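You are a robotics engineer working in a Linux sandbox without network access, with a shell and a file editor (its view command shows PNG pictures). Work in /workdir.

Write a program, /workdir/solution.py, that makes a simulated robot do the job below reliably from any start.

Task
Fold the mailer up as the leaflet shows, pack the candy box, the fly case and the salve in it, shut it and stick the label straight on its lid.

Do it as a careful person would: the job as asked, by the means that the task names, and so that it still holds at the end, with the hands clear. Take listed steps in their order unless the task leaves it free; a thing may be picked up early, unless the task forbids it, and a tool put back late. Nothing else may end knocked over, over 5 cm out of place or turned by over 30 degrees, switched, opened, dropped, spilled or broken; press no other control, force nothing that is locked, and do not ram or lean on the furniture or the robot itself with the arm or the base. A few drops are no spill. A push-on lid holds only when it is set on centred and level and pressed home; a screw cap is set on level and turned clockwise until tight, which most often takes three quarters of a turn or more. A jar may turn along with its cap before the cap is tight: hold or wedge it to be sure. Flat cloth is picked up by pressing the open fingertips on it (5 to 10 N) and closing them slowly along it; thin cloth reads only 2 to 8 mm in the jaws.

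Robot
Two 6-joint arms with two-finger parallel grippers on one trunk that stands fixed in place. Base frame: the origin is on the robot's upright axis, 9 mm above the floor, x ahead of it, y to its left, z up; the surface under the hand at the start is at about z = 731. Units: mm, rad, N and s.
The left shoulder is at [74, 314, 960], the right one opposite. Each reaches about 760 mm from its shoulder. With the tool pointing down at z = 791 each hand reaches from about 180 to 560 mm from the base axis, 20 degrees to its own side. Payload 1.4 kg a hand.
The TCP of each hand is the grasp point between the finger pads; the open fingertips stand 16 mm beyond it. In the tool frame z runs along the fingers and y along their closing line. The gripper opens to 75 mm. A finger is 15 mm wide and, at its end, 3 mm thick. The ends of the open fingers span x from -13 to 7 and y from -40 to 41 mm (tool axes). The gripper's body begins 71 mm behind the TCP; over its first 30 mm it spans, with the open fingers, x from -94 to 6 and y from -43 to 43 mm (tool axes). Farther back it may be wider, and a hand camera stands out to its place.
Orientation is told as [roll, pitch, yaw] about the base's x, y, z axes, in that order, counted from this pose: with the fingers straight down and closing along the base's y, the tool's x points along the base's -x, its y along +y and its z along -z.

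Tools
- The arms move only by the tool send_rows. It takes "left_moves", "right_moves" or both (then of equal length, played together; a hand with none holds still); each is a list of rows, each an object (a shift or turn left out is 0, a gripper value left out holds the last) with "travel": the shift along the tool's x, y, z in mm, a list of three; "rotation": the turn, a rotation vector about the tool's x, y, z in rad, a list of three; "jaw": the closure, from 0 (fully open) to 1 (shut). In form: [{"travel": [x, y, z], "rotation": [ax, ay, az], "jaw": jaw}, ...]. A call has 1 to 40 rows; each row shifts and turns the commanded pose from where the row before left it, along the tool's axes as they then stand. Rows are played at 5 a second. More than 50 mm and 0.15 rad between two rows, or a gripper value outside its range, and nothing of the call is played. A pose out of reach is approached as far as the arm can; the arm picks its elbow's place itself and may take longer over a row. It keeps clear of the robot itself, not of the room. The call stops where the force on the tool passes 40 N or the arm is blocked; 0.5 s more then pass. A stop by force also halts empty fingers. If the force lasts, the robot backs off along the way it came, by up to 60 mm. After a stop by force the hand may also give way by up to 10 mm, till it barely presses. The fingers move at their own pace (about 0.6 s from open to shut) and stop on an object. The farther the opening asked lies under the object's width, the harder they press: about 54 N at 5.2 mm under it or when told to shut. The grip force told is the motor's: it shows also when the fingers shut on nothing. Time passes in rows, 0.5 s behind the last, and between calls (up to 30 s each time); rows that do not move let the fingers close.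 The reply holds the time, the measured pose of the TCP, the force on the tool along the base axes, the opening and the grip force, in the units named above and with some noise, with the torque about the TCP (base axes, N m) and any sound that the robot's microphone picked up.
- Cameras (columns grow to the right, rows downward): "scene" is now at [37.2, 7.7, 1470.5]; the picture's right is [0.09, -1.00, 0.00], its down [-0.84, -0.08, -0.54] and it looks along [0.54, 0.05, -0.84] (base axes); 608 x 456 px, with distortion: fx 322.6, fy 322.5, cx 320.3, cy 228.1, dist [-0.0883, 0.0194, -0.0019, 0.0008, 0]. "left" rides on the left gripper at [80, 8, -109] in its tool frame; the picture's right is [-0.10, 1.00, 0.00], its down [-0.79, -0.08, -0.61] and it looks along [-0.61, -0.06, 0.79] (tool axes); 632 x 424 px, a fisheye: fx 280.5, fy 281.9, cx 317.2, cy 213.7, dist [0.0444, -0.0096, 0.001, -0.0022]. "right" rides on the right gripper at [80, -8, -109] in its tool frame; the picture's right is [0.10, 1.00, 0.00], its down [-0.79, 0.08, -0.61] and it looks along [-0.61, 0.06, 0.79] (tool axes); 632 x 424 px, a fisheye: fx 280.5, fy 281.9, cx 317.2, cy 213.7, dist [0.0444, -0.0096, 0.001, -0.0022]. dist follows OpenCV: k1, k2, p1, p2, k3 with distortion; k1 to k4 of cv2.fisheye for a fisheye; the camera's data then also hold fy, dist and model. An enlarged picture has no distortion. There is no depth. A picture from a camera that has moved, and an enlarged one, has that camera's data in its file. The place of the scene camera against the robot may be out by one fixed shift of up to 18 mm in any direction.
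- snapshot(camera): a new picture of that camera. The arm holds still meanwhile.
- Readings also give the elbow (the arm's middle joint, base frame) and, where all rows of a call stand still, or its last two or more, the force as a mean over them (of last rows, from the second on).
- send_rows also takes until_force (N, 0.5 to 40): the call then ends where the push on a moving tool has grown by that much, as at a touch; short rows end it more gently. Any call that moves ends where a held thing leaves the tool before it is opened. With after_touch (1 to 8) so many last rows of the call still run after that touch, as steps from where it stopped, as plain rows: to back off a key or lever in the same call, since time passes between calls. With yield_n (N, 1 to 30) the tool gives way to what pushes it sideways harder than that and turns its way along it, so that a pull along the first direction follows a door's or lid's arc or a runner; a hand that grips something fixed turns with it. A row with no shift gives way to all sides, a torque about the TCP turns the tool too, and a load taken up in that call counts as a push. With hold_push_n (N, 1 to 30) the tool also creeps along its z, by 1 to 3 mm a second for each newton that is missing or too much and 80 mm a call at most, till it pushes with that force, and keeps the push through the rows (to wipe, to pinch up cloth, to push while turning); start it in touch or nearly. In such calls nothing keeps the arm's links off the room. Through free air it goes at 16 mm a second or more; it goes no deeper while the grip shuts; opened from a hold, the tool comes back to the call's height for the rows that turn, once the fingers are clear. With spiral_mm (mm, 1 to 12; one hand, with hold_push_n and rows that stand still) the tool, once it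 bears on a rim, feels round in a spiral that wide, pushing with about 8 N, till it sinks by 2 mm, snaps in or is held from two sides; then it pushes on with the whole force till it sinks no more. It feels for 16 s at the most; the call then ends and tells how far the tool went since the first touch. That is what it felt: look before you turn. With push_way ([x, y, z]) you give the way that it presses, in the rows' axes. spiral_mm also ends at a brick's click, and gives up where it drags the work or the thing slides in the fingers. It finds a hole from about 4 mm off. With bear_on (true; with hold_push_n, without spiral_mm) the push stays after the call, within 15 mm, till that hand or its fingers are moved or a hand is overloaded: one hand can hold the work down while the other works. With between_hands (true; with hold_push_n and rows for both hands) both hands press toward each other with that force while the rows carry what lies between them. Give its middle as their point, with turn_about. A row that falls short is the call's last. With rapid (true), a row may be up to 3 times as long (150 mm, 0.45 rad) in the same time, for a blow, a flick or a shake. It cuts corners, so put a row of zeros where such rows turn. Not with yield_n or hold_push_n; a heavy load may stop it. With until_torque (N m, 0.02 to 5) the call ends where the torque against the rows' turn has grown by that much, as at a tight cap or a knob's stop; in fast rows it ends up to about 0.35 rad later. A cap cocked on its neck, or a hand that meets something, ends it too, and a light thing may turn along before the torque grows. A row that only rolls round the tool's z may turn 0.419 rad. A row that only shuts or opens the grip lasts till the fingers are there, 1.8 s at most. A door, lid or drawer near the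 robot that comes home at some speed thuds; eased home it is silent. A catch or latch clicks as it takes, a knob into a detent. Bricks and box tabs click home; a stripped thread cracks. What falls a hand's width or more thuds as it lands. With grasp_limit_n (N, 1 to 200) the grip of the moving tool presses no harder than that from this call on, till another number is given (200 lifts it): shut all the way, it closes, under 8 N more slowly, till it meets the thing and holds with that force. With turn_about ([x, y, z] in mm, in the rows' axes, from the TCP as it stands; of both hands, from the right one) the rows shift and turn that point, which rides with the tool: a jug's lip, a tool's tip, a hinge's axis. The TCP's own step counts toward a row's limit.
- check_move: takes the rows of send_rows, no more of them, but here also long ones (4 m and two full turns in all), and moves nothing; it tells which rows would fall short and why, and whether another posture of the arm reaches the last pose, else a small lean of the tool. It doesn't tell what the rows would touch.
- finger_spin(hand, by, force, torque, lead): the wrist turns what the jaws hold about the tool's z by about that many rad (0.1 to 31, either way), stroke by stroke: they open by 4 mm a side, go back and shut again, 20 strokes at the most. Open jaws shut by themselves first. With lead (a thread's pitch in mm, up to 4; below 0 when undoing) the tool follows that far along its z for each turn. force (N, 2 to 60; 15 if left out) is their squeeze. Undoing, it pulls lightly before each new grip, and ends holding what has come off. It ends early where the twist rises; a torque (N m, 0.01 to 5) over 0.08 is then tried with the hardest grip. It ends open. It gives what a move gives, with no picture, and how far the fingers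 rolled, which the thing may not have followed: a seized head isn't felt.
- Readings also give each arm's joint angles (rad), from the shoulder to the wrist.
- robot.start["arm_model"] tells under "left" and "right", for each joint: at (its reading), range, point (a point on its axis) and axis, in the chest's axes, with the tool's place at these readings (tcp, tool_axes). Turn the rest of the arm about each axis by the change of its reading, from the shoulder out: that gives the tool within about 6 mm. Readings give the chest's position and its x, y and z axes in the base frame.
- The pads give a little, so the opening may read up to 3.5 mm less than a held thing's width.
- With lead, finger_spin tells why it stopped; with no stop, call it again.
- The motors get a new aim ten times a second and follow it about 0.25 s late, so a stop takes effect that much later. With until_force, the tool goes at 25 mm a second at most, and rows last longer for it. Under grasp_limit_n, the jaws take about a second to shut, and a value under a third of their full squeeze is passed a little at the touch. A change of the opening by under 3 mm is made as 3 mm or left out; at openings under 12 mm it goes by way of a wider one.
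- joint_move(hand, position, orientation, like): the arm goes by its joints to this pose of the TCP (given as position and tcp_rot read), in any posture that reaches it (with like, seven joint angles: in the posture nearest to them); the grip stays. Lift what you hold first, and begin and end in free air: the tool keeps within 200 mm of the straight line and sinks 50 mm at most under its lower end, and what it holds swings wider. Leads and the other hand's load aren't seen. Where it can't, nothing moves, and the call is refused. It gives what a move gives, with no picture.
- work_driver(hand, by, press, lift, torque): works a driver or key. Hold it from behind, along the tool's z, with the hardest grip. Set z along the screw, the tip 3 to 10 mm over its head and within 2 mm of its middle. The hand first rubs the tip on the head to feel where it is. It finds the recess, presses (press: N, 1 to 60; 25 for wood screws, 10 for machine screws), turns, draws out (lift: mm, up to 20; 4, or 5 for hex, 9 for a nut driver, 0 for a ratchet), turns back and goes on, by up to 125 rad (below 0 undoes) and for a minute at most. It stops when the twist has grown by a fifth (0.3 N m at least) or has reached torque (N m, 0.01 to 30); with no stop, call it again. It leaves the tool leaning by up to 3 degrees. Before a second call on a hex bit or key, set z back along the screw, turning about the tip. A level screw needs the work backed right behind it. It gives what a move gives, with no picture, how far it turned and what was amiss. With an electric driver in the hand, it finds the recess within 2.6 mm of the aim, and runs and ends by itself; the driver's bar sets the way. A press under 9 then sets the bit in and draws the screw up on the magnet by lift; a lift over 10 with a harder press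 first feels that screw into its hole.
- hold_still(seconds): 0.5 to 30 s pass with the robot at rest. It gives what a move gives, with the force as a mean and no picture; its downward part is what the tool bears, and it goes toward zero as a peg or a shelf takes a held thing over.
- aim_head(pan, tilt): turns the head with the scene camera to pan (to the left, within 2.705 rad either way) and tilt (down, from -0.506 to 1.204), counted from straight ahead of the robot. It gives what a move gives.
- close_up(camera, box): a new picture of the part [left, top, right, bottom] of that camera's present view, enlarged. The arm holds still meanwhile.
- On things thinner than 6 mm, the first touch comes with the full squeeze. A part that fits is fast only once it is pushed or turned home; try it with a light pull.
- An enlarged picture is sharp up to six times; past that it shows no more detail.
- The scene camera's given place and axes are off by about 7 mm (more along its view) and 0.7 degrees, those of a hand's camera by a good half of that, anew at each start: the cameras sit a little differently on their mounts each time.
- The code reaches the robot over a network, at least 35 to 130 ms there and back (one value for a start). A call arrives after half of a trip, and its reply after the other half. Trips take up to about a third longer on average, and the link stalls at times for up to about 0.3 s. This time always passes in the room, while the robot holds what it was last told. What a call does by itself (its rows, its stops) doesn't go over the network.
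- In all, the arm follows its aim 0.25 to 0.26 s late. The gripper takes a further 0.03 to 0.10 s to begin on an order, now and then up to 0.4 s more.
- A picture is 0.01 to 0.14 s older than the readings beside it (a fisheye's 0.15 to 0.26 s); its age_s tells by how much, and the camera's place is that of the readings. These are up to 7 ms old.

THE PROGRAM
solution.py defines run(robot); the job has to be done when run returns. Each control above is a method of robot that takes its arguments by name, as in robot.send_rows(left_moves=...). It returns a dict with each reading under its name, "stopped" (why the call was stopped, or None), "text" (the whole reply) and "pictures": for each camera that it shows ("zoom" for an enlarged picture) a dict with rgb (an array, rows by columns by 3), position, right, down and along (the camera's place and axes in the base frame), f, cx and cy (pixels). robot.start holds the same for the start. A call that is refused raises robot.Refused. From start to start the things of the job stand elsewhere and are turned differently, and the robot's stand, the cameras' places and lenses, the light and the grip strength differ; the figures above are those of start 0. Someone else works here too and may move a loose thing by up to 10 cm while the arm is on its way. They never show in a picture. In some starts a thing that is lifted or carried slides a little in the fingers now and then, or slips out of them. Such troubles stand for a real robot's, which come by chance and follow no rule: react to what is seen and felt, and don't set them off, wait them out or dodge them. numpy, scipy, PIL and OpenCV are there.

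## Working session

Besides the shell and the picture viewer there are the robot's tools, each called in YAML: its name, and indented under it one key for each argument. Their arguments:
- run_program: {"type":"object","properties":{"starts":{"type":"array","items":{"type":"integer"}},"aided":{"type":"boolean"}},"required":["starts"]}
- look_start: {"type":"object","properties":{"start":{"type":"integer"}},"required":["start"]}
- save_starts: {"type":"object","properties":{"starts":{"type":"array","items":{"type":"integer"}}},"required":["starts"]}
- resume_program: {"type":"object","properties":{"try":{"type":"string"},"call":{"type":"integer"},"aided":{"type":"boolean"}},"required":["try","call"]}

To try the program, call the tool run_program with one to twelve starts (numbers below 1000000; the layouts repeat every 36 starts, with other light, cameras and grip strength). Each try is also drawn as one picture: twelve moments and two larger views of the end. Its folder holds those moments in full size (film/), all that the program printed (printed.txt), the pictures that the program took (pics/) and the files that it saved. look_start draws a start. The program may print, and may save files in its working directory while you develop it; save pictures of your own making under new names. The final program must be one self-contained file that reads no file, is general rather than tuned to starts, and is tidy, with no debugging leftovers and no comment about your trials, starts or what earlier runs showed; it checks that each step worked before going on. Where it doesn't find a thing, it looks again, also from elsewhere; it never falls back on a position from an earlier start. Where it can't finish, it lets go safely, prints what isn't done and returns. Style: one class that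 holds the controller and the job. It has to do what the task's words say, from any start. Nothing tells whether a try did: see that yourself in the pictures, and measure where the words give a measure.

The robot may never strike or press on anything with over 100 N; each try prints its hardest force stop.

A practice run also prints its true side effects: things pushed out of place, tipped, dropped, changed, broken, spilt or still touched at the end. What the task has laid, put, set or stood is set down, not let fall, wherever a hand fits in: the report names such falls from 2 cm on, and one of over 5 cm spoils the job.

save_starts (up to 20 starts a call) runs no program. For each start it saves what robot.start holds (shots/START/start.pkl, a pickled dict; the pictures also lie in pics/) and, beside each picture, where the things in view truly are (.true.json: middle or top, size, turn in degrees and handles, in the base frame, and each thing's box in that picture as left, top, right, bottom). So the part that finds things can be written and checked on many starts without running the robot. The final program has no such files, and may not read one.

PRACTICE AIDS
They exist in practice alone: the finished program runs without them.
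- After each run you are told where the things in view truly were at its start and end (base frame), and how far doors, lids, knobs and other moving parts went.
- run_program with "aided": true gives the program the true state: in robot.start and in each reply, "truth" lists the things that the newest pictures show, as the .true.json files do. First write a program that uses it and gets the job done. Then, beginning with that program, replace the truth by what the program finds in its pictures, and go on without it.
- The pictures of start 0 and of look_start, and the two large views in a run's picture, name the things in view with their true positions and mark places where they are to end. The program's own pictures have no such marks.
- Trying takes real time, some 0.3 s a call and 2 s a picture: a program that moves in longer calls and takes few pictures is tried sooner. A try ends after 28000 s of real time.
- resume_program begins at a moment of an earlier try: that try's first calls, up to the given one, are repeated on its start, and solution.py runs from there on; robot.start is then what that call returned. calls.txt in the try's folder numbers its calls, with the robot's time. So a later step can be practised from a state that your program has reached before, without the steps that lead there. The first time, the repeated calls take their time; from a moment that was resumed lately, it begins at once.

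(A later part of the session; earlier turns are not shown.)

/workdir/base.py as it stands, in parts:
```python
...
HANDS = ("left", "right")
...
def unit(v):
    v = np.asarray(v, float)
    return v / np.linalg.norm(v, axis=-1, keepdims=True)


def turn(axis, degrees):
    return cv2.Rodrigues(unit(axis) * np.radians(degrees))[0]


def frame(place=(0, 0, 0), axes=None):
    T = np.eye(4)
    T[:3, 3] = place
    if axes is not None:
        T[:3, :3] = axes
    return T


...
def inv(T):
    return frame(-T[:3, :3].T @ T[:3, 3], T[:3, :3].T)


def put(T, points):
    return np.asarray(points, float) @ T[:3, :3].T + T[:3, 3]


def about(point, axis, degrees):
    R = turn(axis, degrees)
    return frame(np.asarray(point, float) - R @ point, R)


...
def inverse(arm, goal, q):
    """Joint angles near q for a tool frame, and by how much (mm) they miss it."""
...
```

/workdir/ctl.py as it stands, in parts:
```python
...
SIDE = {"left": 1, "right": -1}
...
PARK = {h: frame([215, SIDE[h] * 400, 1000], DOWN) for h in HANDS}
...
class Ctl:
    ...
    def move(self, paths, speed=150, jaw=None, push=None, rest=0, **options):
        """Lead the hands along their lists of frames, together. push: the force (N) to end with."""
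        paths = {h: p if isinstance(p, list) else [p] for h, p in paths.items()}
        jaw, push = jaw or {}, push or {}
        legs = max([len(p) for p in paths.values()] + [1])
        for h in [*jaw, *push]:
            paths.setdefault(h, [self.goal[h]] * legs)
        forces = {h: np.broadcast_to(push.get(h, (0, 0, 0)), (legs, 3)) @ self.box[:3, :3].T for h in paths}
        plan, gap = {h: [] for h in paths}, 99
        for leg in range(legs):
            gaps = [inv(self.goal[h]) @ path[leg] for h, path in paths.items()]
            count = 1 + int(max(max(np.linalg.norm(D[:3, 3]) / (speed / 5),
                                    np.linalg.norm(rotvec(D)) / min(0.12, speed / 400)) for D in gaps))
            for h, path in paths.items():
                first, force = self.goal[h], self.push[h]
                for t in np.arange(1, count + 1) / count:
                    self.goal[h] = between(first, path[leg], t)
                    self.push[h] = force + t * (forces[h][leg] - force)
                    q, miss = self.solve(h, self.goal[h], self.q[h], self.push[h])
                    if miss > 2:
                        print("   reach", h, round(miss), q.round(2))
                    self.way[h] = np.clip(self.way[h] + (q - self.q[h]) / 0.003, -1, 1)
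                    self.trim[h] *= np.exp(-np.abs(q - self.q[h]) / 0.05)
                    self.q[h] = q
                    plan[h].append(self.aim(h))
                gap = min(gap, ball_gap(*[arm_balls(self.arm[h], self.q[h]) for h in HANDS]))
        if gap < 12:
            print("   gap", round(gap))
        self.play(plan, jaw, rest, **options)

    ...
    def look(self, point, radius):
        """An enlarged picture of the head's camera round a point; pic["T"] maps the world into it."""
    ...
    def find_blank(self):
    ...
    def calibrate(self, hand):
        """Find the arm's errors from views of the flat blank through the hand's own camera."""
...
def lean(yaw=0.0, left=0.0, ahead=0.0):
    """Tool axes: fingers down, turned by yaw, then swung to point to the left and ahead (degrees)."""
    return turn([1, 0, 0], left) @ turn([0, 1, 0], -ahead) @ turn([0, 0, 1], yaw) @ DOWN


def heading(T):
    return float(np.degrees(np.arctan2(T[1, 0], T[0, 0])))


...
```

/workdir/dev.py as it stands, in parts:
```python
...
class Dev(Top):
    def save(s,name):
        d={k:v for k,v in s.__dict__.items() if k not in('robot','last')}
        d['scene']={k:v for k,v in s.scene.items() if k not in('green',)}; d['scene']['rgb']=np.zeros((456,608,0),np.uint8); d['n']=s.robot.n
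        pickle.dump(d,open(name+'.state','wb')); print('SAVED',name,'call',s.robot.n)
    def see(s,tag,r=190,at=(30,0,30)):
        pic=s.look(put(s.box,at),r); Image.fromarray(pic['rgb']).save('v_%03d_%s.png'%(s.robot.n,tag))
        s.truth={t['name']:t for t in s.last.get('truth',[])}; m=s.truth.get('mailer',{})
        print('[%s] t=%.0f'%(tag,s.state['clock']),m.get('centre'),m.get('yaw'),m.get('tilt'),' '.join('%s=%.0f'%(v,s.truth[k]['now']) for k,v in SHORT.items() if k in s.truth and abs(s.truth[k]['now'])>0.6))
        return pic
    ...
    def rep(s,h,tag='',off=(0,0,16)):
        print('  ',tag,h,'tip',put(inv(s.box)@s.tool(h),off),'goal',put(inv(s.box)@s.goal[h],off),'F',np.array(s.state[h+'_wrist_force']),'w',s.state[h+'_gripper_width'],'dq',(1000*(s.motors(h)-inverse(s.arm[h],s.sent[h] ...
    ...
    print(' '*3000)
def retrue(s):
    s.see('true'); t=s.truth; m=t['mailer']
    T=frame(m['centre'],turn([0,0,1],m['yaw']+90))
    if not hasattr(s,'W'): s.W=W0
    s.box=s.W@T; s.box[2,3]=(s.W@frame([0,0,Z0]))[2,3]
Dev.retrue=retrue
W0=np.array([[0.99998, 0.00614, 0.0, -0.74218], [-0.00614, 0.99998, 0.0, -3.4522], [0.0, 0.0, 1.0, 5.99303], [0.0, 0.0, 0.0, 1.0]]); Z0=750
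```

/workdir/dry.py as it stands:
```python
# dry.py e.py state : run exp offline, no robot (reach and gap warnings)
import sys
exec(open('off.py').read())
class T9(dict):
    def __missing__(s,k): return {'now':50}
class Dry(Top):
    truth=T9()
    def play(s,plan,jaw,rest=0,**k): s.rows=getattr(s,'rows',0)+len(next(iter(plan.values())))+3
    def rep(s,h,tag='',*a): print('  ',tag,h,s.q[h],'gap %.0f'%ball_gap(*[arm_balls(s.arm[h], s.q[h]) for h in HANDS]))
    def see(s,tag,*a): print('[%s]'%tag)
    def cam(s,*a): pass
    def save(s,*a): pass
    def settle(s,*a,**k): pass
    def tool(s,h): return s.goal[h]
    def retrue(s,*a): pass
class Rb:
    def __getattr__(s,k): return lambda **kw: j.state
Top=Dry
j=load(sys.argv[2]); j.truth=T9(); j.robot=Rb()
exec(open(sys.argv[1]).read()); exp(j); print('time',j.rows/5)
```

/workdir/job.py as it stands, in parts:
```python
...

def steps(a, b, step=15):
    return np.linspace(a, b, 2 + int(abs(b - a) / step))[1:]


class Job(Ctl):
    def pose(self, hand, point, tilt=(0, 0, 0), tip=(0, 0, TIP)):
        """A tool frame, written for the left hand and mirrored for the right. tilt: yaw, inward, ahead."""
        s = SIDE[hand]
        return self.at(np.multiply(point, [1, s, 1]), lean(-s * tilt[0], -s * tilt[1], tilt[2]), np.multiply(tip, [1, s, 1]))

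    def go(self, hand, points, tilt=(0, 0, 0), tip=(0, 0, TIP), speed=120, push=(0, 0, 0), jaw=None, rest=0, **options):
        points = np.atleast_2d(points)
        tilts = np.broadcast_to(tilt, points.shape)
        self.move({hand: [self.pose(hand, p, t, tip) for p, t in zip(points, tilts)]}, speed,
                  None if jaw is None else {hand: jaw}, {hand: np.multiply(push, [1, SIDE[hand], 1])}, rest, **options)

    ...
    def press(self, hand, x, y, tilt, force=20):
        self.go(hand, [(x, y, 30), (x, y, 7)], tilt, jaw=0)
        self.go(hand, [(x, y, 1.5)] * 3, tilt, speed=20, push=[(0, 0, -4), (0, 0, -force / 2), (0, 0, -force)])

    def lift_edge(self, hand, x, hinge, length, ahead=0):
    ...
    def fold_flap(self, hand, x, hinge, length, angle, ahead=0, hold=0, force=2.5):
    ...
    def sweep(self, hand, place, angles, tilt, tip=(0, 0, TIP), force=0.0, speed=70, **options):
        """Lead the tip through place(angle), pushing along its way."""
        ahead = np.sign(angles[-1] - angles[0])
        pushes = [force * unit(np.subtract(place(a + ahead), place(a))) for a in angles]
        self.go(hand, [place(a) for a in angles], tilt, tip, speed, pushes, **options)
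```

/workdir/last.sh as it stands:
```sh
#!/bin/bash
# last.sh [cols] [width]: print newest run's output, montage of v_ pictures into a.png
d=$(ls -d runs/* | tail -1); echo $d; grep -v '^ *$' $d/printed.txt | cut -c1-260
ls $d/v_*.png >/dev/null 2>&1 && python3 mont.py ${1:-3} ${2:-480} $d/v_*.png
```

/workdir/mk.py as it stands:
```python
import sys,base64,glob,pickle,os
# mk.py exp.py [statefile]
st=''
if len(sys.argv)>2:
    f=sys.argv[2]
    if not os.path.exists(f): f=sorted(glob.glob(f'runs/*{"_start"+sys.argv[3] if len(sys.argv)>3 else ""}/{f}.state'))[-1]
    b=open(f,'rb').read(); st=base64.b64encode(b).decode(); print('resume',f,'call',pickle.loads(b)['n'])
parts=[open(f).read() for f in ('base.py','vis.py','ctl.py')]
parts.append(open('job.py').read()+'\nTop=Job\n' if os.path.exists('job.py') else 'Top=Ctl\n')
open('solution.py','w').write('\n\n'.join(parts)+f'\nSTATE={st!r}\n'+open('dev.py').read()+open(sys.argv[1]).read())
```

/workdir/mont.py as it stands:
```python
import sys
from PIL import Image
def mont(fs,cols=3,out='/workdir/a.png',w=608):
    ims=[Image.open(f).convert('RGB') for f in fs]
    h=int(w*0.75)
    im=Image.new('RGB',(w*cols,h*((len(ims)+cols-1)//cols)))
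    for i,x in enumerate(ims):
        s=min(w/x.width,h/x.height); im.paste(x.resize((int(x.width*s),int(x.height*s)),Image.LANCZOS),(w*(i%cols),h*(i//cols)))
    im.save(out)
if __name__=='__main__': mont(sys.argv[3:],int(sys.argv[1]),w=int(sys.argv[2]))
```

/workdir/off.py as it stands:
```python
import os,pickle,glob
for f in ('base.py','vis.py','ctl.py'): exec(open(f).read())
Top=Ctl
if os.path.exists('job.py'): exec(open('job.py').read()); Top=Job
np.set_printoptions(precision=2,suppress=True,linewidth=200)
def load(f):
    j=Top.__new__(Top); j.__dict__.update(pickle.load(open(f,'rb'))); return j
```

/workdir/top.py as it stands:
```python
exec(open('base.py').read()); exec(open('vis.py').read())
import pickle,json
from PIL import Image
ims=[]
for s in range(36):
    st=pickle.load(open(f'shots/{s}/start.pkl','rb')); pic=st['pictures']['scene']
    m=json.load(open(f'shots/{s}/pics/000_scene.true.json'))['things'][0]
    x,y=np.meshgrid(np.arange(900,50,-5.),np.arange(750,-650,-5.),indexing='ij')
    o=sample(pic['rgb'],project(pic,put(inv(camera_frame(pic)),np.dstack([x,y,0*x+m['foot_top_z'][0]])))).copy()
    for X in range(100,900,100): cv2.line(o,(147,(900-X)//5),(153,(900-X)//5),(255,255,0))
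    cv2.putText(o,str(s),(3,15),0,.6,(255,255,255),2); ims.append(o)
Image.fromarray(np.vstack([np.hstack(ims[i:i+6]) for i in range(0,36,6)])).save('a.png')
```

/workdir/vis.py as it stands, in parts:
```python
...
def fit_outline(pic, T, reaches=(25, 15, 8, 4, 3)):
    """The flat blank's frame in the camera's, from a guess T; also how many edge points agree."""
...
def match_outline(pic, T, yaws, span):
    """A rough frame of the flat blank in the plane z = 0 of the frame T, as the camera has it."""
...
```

View /workdir/m0.png

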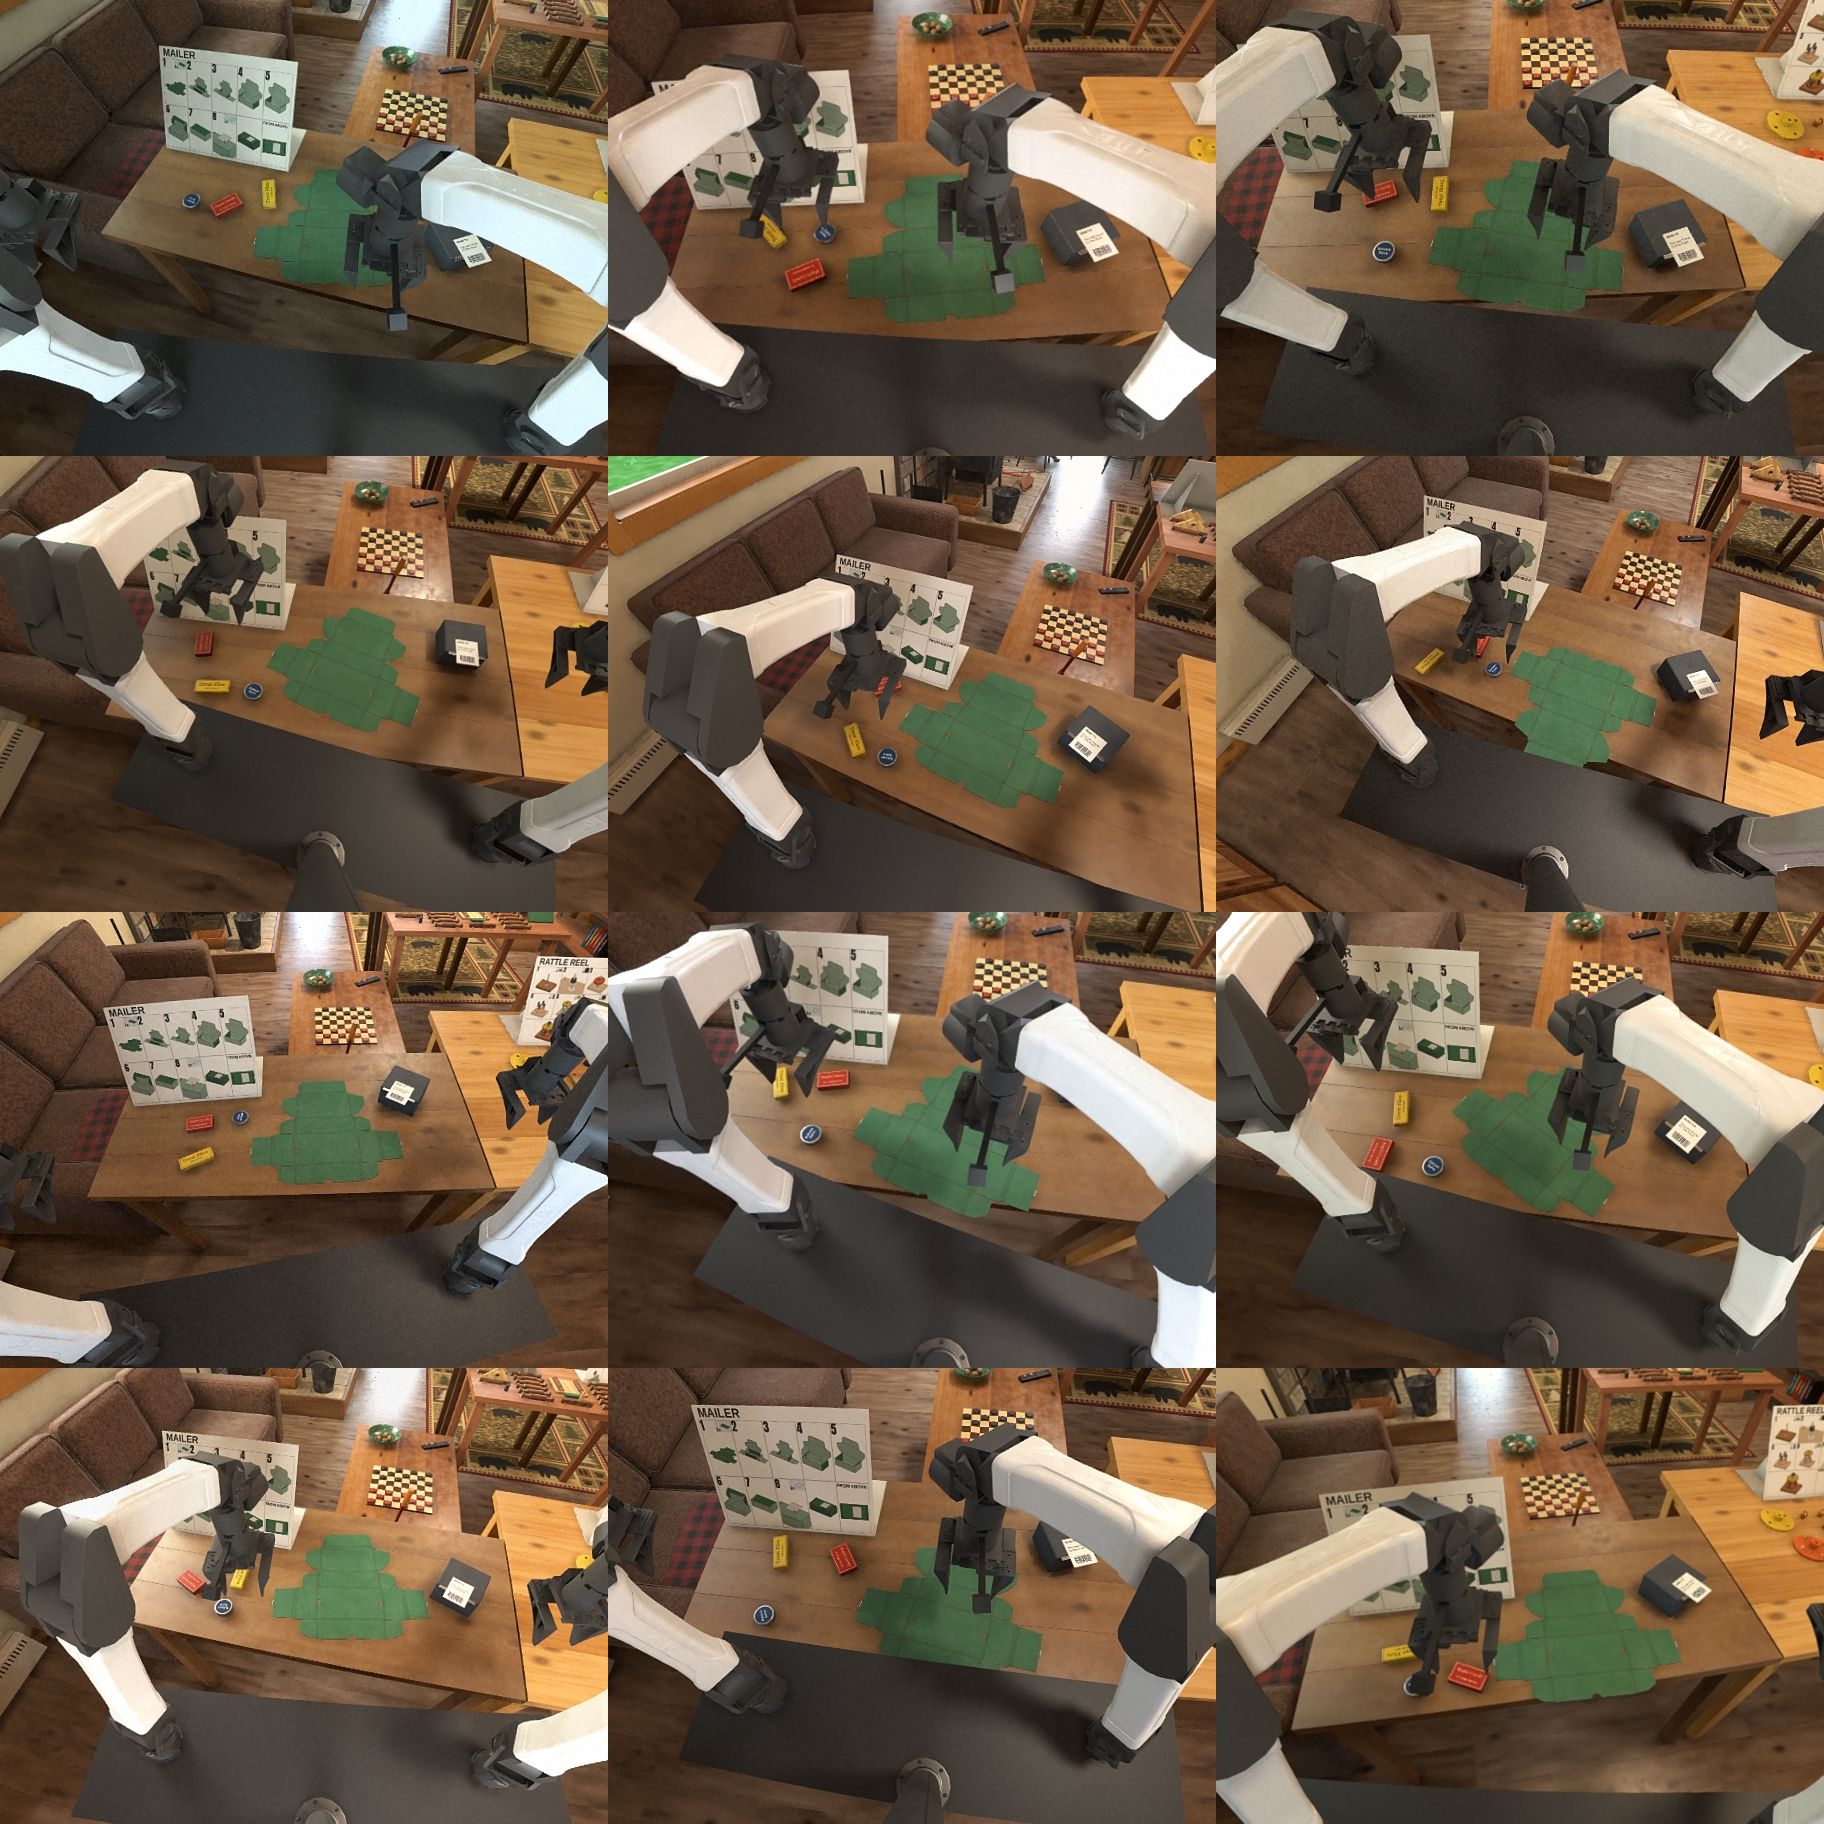

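```bash
cd /workdir && python3 top.py
```

```text
(no output)
```

View /workdir/a.png

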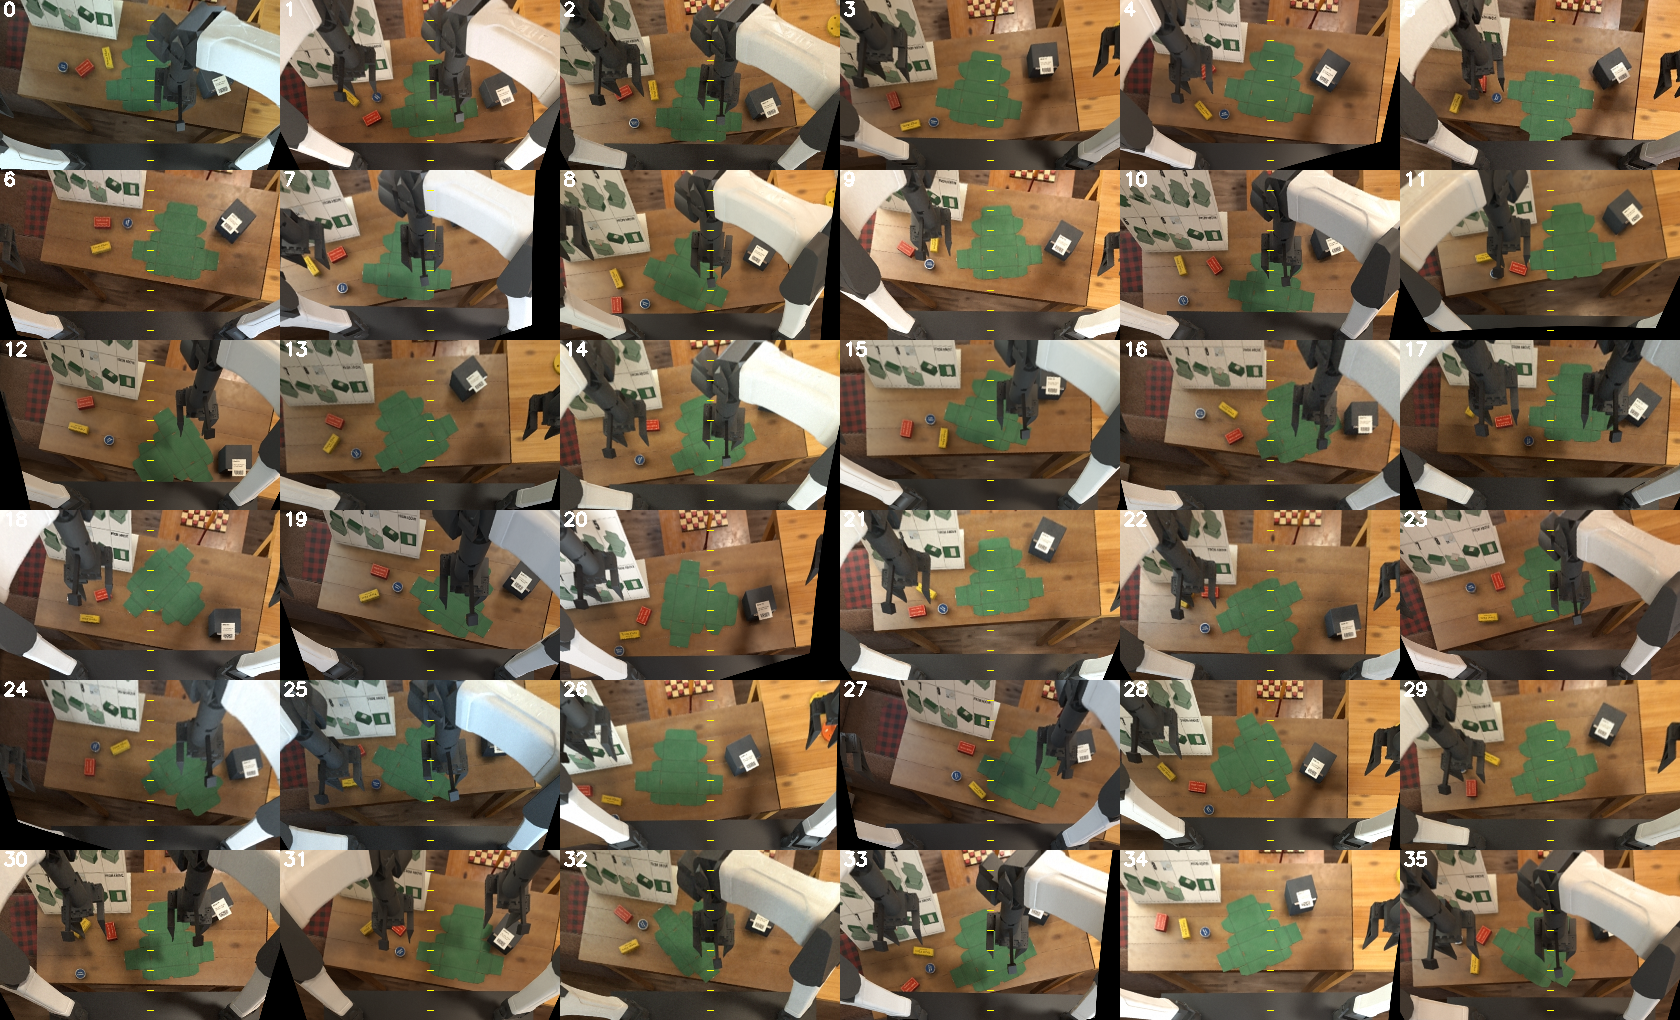

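```bash
cd /workdir && cat > card.py <<'E'
def across(x, angle):
    """The fold about a crease that runs across the mailer at x."""
    return about([x, 0, 0], [0, -np.sign(x), 0], angle)


def alongside(y, angle):
    """The fold about a crease that runs along the mailer at y."""
    return about([0, y, 0], [np.sign(y), 0, 0], angle)


def both_halves(half):
    return half + [(x, -y) for x, y in half[::-1] if y]


# The blank's panels in its own frame (x toward the lid, y to the left): parent, fold, crease and outline.
PANELS = {
    "base": (None, None, 0, both_halves([(-51.5, 93.3), (51.5, 93.3)])),
    "front": ("base", across, -51.5, both_halves([(-98.5, 0), (-100.5, 6.5), (-104.5, 10), (-109, 11.3), (-109, 90), (-51.5, 90)])),
    "back": ("base", across, 51.5, both_halves([(51.5, 90), (109.6, 90)])),
    "lid": ("back", across, 109.6, both_halves([(109.6, 82.2), (209.1, 82.2)])),
    "tuck": ("lid", across, 209.1, both_halves([(209.1, 76.7), (241, 76.7), (248.5, 75.2), (255, 71), (259.3, 64.5), (260.8, 56.7)])),
}
for side, s in (("left", 1), ("right", -1)):
    for name, parent, crease, outline in [
            ("front ear", "front", 90, [(-107, 90), (-105.5, 113), (-91.5, 136.5), (-58.5, 136.5), (-55, 133), (-55, 90)]),
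            ("back ear", "back", 90, [(55, 90), (55, 133), (58.5, 136.5), (91.5, 136.5), (105.5, 113), (107, 90)]),
            ("wing", "lid", 82.2, [(111.5, 82.2), (116, 94.5), (124, 106), (133, 115), (146, 125), (156, 130), (185.5, 130), (202, 82.2)]),
            ("outer", "base", 93.3, [(-52.5, 93.3), (-52.5, 151.3), (52.5, 151.3), (52.5, 93.3)]),
            ("top", side + " outer", 151.3, [(-48.5, 151.3), (-48.5, 158.2), (48.5, 158.2), (48.5, 151.3)]),
            ("inner", side + " top", 158.2, [(-48.5, 158.2), (-45, 213.5), (45, 213.5), (48.5, 158.2)])]:
        PANELS[side + " " + name] = (parent, alongside, s * crease, [(x, s * y) for x, y in outline[::s]])


def panel_frames(folds):
    """Where the folds (degrees by panel) have taken each panel from its place in the flat blank."""
    frames = {}
    for name, (parent, fold, crease, _) in PANELS.items():
        frames[name] = frames[parent] @ fold(crease, folds.get(name, 0.0)) if parent else np.eye(4)
    return frames
E
python3 - <<'E'
import re
s=open('job.py').read()
s=re.sub(r'def across.*?def steps','def steps',s,flags=re.S)
open('job.py','w').write(s)
for f in ('mk.py','off.py'):
    s=open(f).read().replace("('base.py','vis.py'","('base.py','card.py','vis.py'"); open(f,'w').write(s)
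E
cat runs/014_start1/printed.txt | grep -v '^ *$' | cut -c1-200; sed -n '/^def exp/,$p' runs/014_start1/solution.py
```

```text
    left tip [-26.6 217.2  -0.2] goal [-25. 217.  -1.] F [0.2 0.6 7.5] w 0.0 dq [ 15. -12. -22.  35.  22.  12.]
   edge left tip [-24.6 208.9   0.1] goal [-25.  213.5  -1. ] F [-4.   6.8  4.7] w 0.0 dq [-10.  -2.  11.  85. 104. -19.]
   7 left tip [-24.9 179.6  51.5] goal [-25. 170.  45.] F [-2.8  7.4  7.8] w 0.0 dq [ -7. -18.  -3. 104.  92. -20.]
[lift] t=125 [385.0, -9.0, 750.0] -81.0 0 Lt=44 Li=16
SAVED up call 96
    left tip [-26.1 152.6  52.6] goal [-25. 150.  45.] F [-2.7  3.   3. ] w 0.0 dq [  3.  -9. -21.  99.  76. -11.]
[in] t=126 [385.0, -9.0, 750.0] -81.0 0 Lt=76 Li=18
    left tip [-26.7 123.   44.4] goal [-25. 130.  45.] F [-4.   3.2  0.5] w 0.0 dq [  7.  11. -11.  54.  44.  -3.]
[in] t=128 [385.0, -9.0, 750.0] -81.0 0 Lo=4 Lt=106 Li=15
[out] t=132 [385.0, -9.0, 750.0] -81.0 0 Lt=55 Li=6
[rel] t=138 [385.0, -9.0, 750.0] -81.0 0 Lt=55 Li=6
SAVED a call 104
def exp(j):
    L,R='left','right'
    B=lean(0,0,0); tp=(0,-3,16)
    for F in (7,10,5):
        j.move({L:j.at([-25,218,60],B,tp)},jaw={L:0})
        j.move({L:j.at([-25,218,6],B,tp)},speed=80)
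        j.move({L:j.at([-25,217,-1],B,tp)},speed=20,push={L:(0,0,-1)}); j.rep(L,'',tp)
        j.move({L:j.at([-25,213.5,-1],B,tp)},speed=6,push={L:(0,-F,0)}); j.rep(L,'edge',tp)
        P=[(212,15),(205,38),(190,52),(170,45)]
        j.move({L:[j.at([-25,y,z],B,tp) for y,z in P]},speed=40,push={L:[(0,-f,0) for f in (F,F,F*.7,3)]})
        j.rep(L,F,tp); j.see('lift',90,(0,140,30))
        if j.truth['mailer left inner wall']['now']>8: break
    else: return
    j.save('up')
    for y,z in ((150,45),(130,45)):
        j.move({L:j.at([-25,y,z],B,tp)},speed=40,push={L:(0,-3,0)}); j.rep(L,'',tp); j.see('in',90,(0,140,30))
    j.move({L:[j.at([-25,170,10],B,tp),j.at([-25,220,6],B,tp)]},speed=40); j.see('out',90,(0,140,30))
    j.state=j.robot.hold_still(seconds=5); j.see('rel',90,(0,140,30))
    j.save('a')
```

```bash
cd /workdir && cat >> job.py <<'E'

    def refit_blank(self, guess):
        pic = self.look(put(guess, [40, 0, 0]), 230)
        T = match_outline(pic, pic["T"] @ guess, range(-12, 13, 3), 60)
        box = inv(pic["T"]) @ fit_outline(pic, T)[0]
        eye = inv(pic["T"])[:3, 3]
        place = eye + (box[:3, 3] - eye) * (guess[2, 3] - eye[2]) / (box[2, 3] - eye[2])
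        self.box = frame(place, turn([0, 0, 1], heading(box)))

    def slide(self, centre, angle):
        """One stroke: two fingertips take the middle of the flat blank to centre and turn it by angle."""
        before, start = self.box, put(self.box, MIDDLE)
        self.box = frame(start)
        shift = np.r_[centre[:2] - start[:2], 0]
        tilt = (50, 25, 12)

        def spot(h, t, z=1.5):
            return t * shift + turn([0, 0, 1], (t - 0.5) * angle) @ [0, 95 * SIDE[h], z]

        def poses(places):
            return {h: [self.pose(h, spot(h, t, z) * [1, SIDE[h], 1], tilt) for t, z in places] for h in HANDS}
        self.move(poses([(0, 120), (0, 8)]), 200, jaw=dict.fromkeys(HANDS, 0))
        self.move(poses([(0, 1.5)]), 20, push=dict.fromkeys(HANDS, (0, 0, -4)))
        times = np.r_[0.01, np.linspace(0, 1, 7)[1:]]
        self.move(poses([(t, 1.5) for t in times]), 60,
                  push={h: [3 * unit(spot(h, t + 0.01) - spot(h, t)) + [0, 0, -4] for t in times] for h in HANDS})
        self.rep('left'); self.rep('right')
        self.move(poses([(1, 4), (1, 120)]), 150)
        self.move(PARK, 220)
        self.refit_blank(frame(shift) @ about(start, [0, 0, 1], angle) @ before)


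MIDDLE = (38.6, 0, 0)
E
python3 - <<'E'
s=open('dev.py').read()
s=s[:s.index('def retrue')]+'''def retrue(s):
    s.see('true'); m=s.truth['mailer']
    T=frame([*m['centre'][:2],0],turn([0,0,1],m['yaw']+90))
    if not hasattr(s,'W'): s.W=s.box@inv(T)
    s.box=s.W@T
Dev.retrue=retrue
'''
open('dev.py','w').write(s)
E
cat > e.py <<'E'
def exp(j):
    L,R='left','right'
    j.find_blank(); j.retrue()
    for h in HANDS: j.calibrate(h)
    j.save('cal')
    j.slide(np.array([440+38.6,0]),-heading(j.box)); print(j.box[:3,3],heading(j.box)); j.see('slid')
    j.save('a')
    j.press(R,0,0,(60,40,5))
    j.go(L,(0,220,120))
    j.lift_edge(L,-25,151.3,62.2); j.see('rel')
    j.fold_flap(L,-25,151.3,62.2,130,hold=3); j.see('fold')
    j.go(L,(-25,190,100)); j.see('rel')
    j.save('b')
E
python3 mk.py e.py
```

```text
(no output)
```

run_program:
  starts: [29]
  aided: true

```text
start 29: the program ran to its end; ended at 101 s after 70 calls; force stops 0; side effects: gift mailer is still touched; picture: runs/026_start29/film.png
truly, at the start (base frame, mm): mailer middle [408.0, -18.0, 734.0], turned -73.0 degrees; candy box middle [336.0, 391.0, 741.0], turned 1.0 degrees; mailer inside top [412.0, -16.0, 735.0], turned -73.0 degrees; fly case middle [482.0, 298.0, 741.0], turned -116.0 degrees; salve middle [434.0, 437.0, 741.0], turned -89.0 degrees; label middle [574.0, -238.0, 807.0], turned -118.0 degrees; mailer left inner wall middle [354.0, 161.0, 734.0], turned to -0.0 degrees (shut 90.0, open 0.0); mailer left wall top middle [363.0, 131.0, 734.0], turned to -0.0 degrees (shut 90.0, open 0.0); mailer left outer wall middle [372.0, 100.0, 734.0], turned to -0.0 degrees (shut 90.0, open 0.0); mailer left front ear middle [300.0, 67.0, 734.0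], turned to -0.0 degrees (shut 90.0, open 0.0); mailer left back ear middle [451.0, 113.0, 734.0], turned to 0.0 degrees (shut 90.0, open 0.0); mailer left lid wing middle [531.0, 128.0, 734.0], turned to 0.0 degrees (shut 90.0, open 0.0); mailer right front ear middle [365.0, -148.0, 734.0], turned to -0.0 degrees (shut 90.0, open 0.0); mailer right inner wall middle [462.0, -196.0, 734.0], turned to -0.0 degrees (shut 90.0, open 0.0); mailer right wall top middle [453.0, -166.0, 734.0], turned to -0.0 degrees (shut 90.0, open 0.0); mailer front wall middle [331.0, -41.0, 734.0], turned to 0.0 degrees (shut 90.0, open 0.0)
truly, at the end (base frame, mm): mailer middle [427.0, 0.0, 734.0], turned -88.0 degrees; candy box middle [336.0, 391.0, 741.0], turned 1.0 degrees; mailer inside top [431.0, 0.0, 735.0], turned -88.0 degrees; fly case middle [482.0, 298.0, 741.0], turned -116.0 degrees; salve middle [434.0, 437.0, 741.0], turned -89.0 degrees; label middle [574.0, -238.0, 807.0], turned -118.0 degrees; mailer front wall middle [346.0, -3.0, 734.0], turned to 0.0 degrees (shut 90.0, open 0.0); mailer back wall middle [507.0, 3.0, 734.0], turned to 0.0 degrees (shut 90.0, open 0.0); mailer left inner wall middle [421.0, 166.0, 762.0], turned to 69.2 degrees (shut 90.0, open 0.0); mailer right outer wall middle [431.0, -122.0, 734.0], turned to 0.0 degrees (shut 90.0, open 0.0); mailer left wall top middle [421.0, 155.0, 735.0], turned to 4.7 degrees (shut 90.0, open 0.0); mailer right front ear middle [351.0, -115.0, 734.0], turned to 0.0 degrees (shut 90.0, open 0.0); mailer right back ear middle [509.0, -109.0, 734.0], turned to 0.0 degrees (shut 90.0, open 0.0); mailer left outer wall middle [422.0, 123.0, 734.0], turned to 0.6 degrees (shut 90.0, open 0.0); mailer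 right wall top middle [432.0, -155.0, 734.0], turned to 0.0 degrees (shut 90.0, open 0.0); mailer left front ear middle [344.0, 110.0, 734.0], turned to 0.0 degrees (shut 90.0, open 0.0)
truly, parts that move: mailer left inner wall turns from 90 (shut) to 0 (open) degrees: -0 at the start, -0 to 124.2 on the way, 69.2 at the end; mailer left wall top turns from 90 (shut) to 0 (open) degrees: -0 at the start, -0 to 16.7 on the way, 4.7 at the end; mailer left outer wall turns from 90 (shut) to 0 (open) degrees: -0 at the start, -0 to 5.2 on the way, 0.6 at the end; mailer left front ear turns from 90 (shut) to 0 (open) degrees: -0 at the start, -0 to -0 on the way, 0 at the end; mailer left back ear turns from 90 (shut) to 0 (open) degrees: 0 at the start, 0 to 0 on the way, 0 at the end; mailer left lid wing turns from 90 (shut) to 0 (open) degrees: 0 at the start, 0 to 0 on the way, 0 at the end; mailer right front ear turns from 90 (shut) to 0 (open) degrees: -0 at the start, -0 to -0 on the way, 0 at the end; mailer right inner wall turns from 90 (shut) to 0 (open) degrees: -0 at the start, -0 to -0 on the way, 0 at the end
```

```bash
cd /workdir && ./last.sh 5 380
```

```text
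runs/026_start29
blank [424.  -19.3 740.9] 16.79383994733618 258
[true] t=5 [408.0, -18.0, 734.0] -73.0 0 
left 191 192
left 191 192
left 212 222
left 213 216
left 194 195
left 154 154
left 131 131
left 243 245
left 189 191
left 187 187
left cal [-1.4 -0.5  0.3 -0.2] [0.4 0.7 0.4 0.3 0.3 0.4] 
 [[ 1.6 -0.4  0.4 -0.1 -0.7 -0.4]
 [-0.1  0.4  0.3  0.2  0.7 -0.9]
 [-0.   0.1  0.3  0.9  0.1 -0. ]
 [-0.   0.   0.   0.7  0.5  0.1]
 [ 0.7 -0.4  2.3 -0.6  0.8 -0.4]]
right 213 215
right 161 163
right 203 204
right 233 237
right 221 223
right 182 183
right 98 98
right 222 225
right 177 178
right 212 215
right cal [-0.4 -0.3  0.5 -0.4] [0.7 0.6 0.3 0.5 0.3 0.3] 
 [[ 2.  -0.   0.4  0.1 -0.6  0.2]
 [-0.2  0.3  0.2  0.9  0.4  0.6]
 [ 0.   0.1  0.7  0.7  0.1 -0. ]
 [ 0.  -0.  -0.   0.8  0.8  0.2]
 [ 0.   0.5 -0.7  0.8  0.4 -0.1]]
SAVED cal call 49
    left tip [ 36.2 103.3   4.6] goal [ 31.5 102.1   1.5] F [-7.3  2.4  5.6] w 0.0 dq [  6. -27.  -9.  40. -37.  15.]
    right tip [ 10.2 -84.2   8.2] goal [  3.8 -85.8   1.5] F [ 4.6 -2.7  5.4] w 0.0 dq [-22. -22. -27. -32.  26. -17.]
[442.5  -2.1 740.9] 1.9719524459533804
[slid] t=72 [426.0, 0.0, 734.0] -88.0 0 
SAVED a call 56
   down left tip [-24.8 219.9   0.8] goal [-25.  220.   -0.5] F [1.5 0.7 6.6] w 0.0 dq [ -2. -20.  -6.  14.  -0.  -8.]
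   edge left tip [-29.8 217.6  -0.3] goal [-25.  216.5  -0.5] F [-5.1  9.7  2.7] w 0.0 dq [-37.  -9.  18.  56. 110. -41.]
   up left tip [-26.3 194.6  47.2] goal [-25.  195.8  47.9] F [-0.1  5.9  2.7] w 0.0 dq [-24.   3.  13.  44.  98. -32.]
[up] t=90 [427.0, 0.0, 734.0] -88.0 0 Lt=17 Li=36
[rel] t=92 [427.0, 0.0, 734.0] -88.0 0 Lt=3 Li=14
[fold] t=99 [427.0, 0.0, 734.0] -88.0 0 Lo=5 Lt=15 Li=124
[rel] t=101 [427.0, 0.0, 734.0] -88.0 0 Lt=5 Li=69
SAVED b call 70
```

View /workdir/a.png

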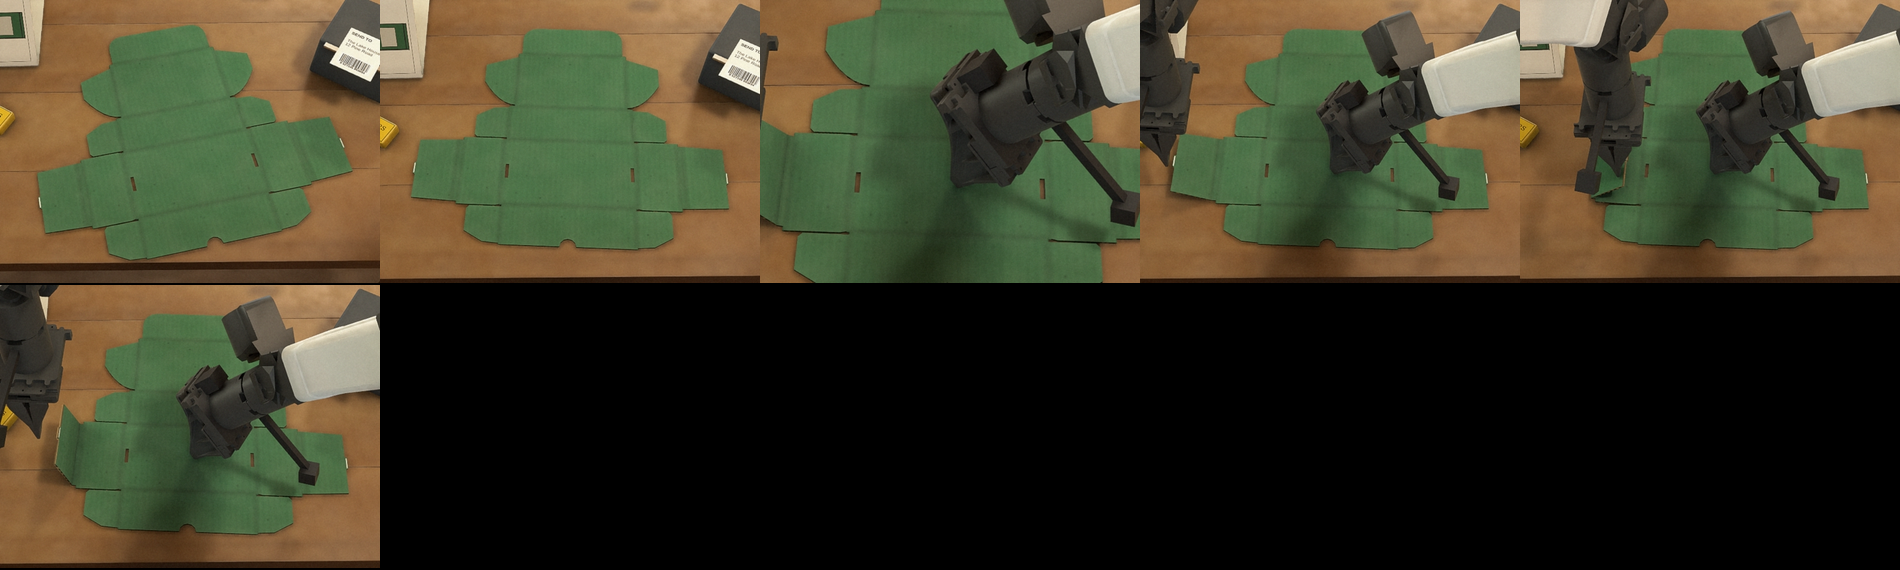

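```bash
cd /workdir
cat > e.py <<'E'
def exp(j):
    L,R='left','right'
    j.go(R,(0,0,30),(60,40,5))
    j.press(R,-72,0,(80,40,5))
    g=np.array([15,161,33.])
    j.go(L,[g+(40,5,70),g],(0,0,-25),jaw=60)
    j.go(L,g,(0,0,-25),jaw=0,rest=3); j.rep(L,'pinch'); j.see('pinch')
    an=steps(0,55,8)
    j.sweep(L,lambda a: put(across(-51.5,-a),g),an,[(0,0,a-25) for a in an],force=4,speed=60,rest=15); j.rep(L,'F'); j.rep(R); j.see('F')
    j.go(L,put(across(-51.5,-25),g),(0,0,0),speed=60)
    j.go(R,[(-72,0,4),(-60,0,60)],(80,40,5),speed=60)
    j.go(L,[g+(0,0,10),g],[(0,0,-18),(0,0,-25)],speed=60); j.see('down')
    j.go(L,g,(0,0,-25),jaw=40)
    g=np.array([-15,161,33.])
    j.go(L,g,(0,0,25))
    j.press(R,72,0,(90,40,5))
    j.go(L,g,(0,0,25),jaw=0,rest=3); j.see('pinch')
    j.sweep(L,lambda a: put(across(51.5,-a),g),an,[(0,0,25-a) for a in an],force=4,speed=60,rest=15); j.rep(L,'B'); j.rep(R); j.see('B')
    j.go(L,put(across(51.5,-25),g),(0,0,0),speed=60)
    j.go(R,[(72,0,4),(50,0,70)],(90,40,5),speed=60)
    j.go(L,[g+(0,0,10),g],[(0,0,18),(0,0,25)],speed=60); j.see('down')
    j.go(L,g,(0,0,25),jaw=60)
    j.go(L,g+(0,10,80),(0,0,0)); j.see('rel')
    j.save('a')
E
python3 dry.py e.py runs/026_start29/b.state; python3 mk.py e.py b
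```

```text
   reach left 68 [0.23 1.38 0.16 1.54 1.46 0.33]
   reach left 94 [0.22 1.4  0.16 1.54 1.43 0.32]
   reach left 85 [0.23 1.43 0.16 1.54 1.43 0.32]
   reach left 73 [0.24 1.47 0.16 1.54 1.43 0.33]
   reach left 98 [0.25 1.32 0.55 1.48 1.42 0.34]
   reach left 75 [0.25 1.5  0.26 1.54 1.42 0.34]
   reach left 76 [0.25 1.5  0.26 1.54 1.42 0.34]
   pinch left [0.25 1.5  0.26 1.54 1.42 0.34] gap 145
[pinch]
   F left [0.48 0.21 2.32 0.13 1.79 0.53] gap 102
    right [ 0.65  0.62  2.18 -0.21  1.07 -0.65] gap 102
[F]
   reach left 76 [0.25 1.5  0.26 1.54 1.42 0.34]
[down]
   reach left 76 [0.25 1.5  0.26 1.54 1.42 0.34]
[pinch]
   reach left 5 [0.25 1.23 0.65 1.54 1.45 0.36]
   reach left 56 [0.24 1.52 0.03 1.54 1.44 0.35]
   reach left 81 [0.24 1.52 0.03 1.54 1.43 0.33]
   reach left 101 [0.23 1.52 0.03 1.54 1.42 0.32]
   B left [0.23 1.52 0.03 1.54 1.42 0.32] gap 105
    right [ 0.48  0.95  1.51  0.23  0.99 -1.  ] gap 105
[B]
   reach left 63 [0.24 1.52 0.03 1.54 1.44 0.34]
   reach left 247 [0.26 2.06 0.03 1.54 1.45 0.36]
   reach left 246 [0.27 2.06 0.03 1.54 1.47 0.38]
   reach left 247 [0.29 2.06 0.03 1.54 1.5  0.4 ]
   reach left 249 [0.31 2.06 0.03 1.54 1.54 0.42]
   reach left 251 [0.33 2.06 0.03 1.54 1.57 0.44]
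   reach left 255 [0.36 2.06 0.03 1.54 1.62 0.46]
   reach left 261 [0.38 2.06 0.03 1.54 1.66 0.48]
   reach left 263 [0.4  2.06 0.03 1.54 1.69 0.49]
   reach left 266 [0.41 2.06 0.03 1.54 1.72 0.49]
[down]
   reach left 266 [0.42 2.06 0.03 1.54 1.73 0.49]
   reach left 270 [0.39 2.06 0.03 1.54 1.67 0.48]
   reach left 276 [0.36 2.06 0.03 1.54 1.62 0.46]
   reach left 285 [0.33 2.06 0.03 1.54 1.58 0.44]
   reach left 297 [0.31 2.06 0.03 1.54 1.54 0.41]
[rel]
time 33.4
resume runs/026_start29/b.state call 70
```

```bash
cd /workdir && sed -i 's/print("   reach", h, round(miss), q.round(2))/worst = max(worst, miss)/; s/plan, gap = {h: \[\] for h in paths}, 99/plan, gap, worst = {h: [] for h in paths}, 99, 0/; s/        if gap < 12:/        if gap < 12 or worst:/; s/print("   gap", round(gap))/print("   gap", round(gap), "reach", round(worst))/' ctl.py && cat > t.py <<'E'
exec(open('off.py').read())
j=load('runs/026_start29/b.state')
print(j.arm['left']['range'].T, j.arm['left']['point'][:2])
q0=np.array([0.3,0.8,1.4,0.9,1.5,0.3])
for inward in (0,25,45):
  for y in (0,90,160,220):
    out=[]
    for x in range(330,620,30):
        for z in (771,):
            m=None
            for a in range(-50,60,2):
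                T=frame([x,y,z],lean(0,-inward,a))@frame([0,0,-16])
                if inverse(j.arm['left'],T,q0)[1]<1: m=a;break
            out.append(m)
    print('in',inward,'y',y,dict(zip(range(330,620,30),out)))
E
python3 t.py
```

```text
[[-2.58 -1.54  0.03 -1.54  0.03 -2.06]
 [ 3.02  2.06  3.05  1.54  3.11  2.06]] [[ 59.9 300.1 919.2]
 [ 79.8 298.2 960.1]]
in 0 y 0 {330: -26, 360: -20, 390: -14, 420: -8, 450: 0, 480: 6, 510: 12, 540: 20, 570: 26, 600: 32}
in 0 y 90 {330: -36, 360: -30, 390: -24, 420: -18, 450: -12, 480: -4, 510: 2, 540: 8, 570: 16, 600: 22}
in 0 y 160 {330: -40, 360: -34, 390: -28, 420: -22, 450: -16, 480: -10, 510: -4, 540: 4, 570: 10, 600: 16}
in 0 y 220 {330: -42, 360: -36, 390: -30, 420: -24, 450: -18, 480: -12, 510: -6, 540: 0, 570: 8, 600: 14}
in 25 y 0 {330: -38, 360: -32, 390: -26, 420: -20, 450: -14, 480: -8, 510: 0, 540: 6, 570: 12, 600: 20}
in 25 y 90 {330: -42, 360: -36, 390: -30, 420: -26, 450: -20, 480: -12, 510: -6, 540: 0, 570: 6, 600: 14}
in 25 y 160 {330: -42, 360: -36, 390: -32, 420: -26, 450: -20, 480: -14, 510: -8, 540: -2, 570: 6, 600: 12}
in 25 y 220 {330: -42, 360: -36, 390: -30, 420: -26, 450: -20, 480: -14, 510: -8, 540: -2, 570: 6, 600: 12}
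in 45 y 0 {330: -40, 360: -36, 390: -30, 420: -24, 450: -18, 480: -12, 510: -6, 540: 0, 570: 6, 600: 12}
in 45 y 90 {330: -40, 360: -36, 390: -30, 420: -26, 450: -20, 480: -16, 510: -8, 540: -2, 570: 4, 600: 10}
in 45 y 160 {330: -40, 360: -34, 390: -30, 420: -24, 450: -20, 480: -14, 510: -8, 540: -2, 570: 4, 600: 10}
in 45 y 220 {330: -36, 360: -32, 390: -26, 420: -22, 450: -16, 480: -12, 510: -6, 540: 0, 570: 6, 600: 12}
```

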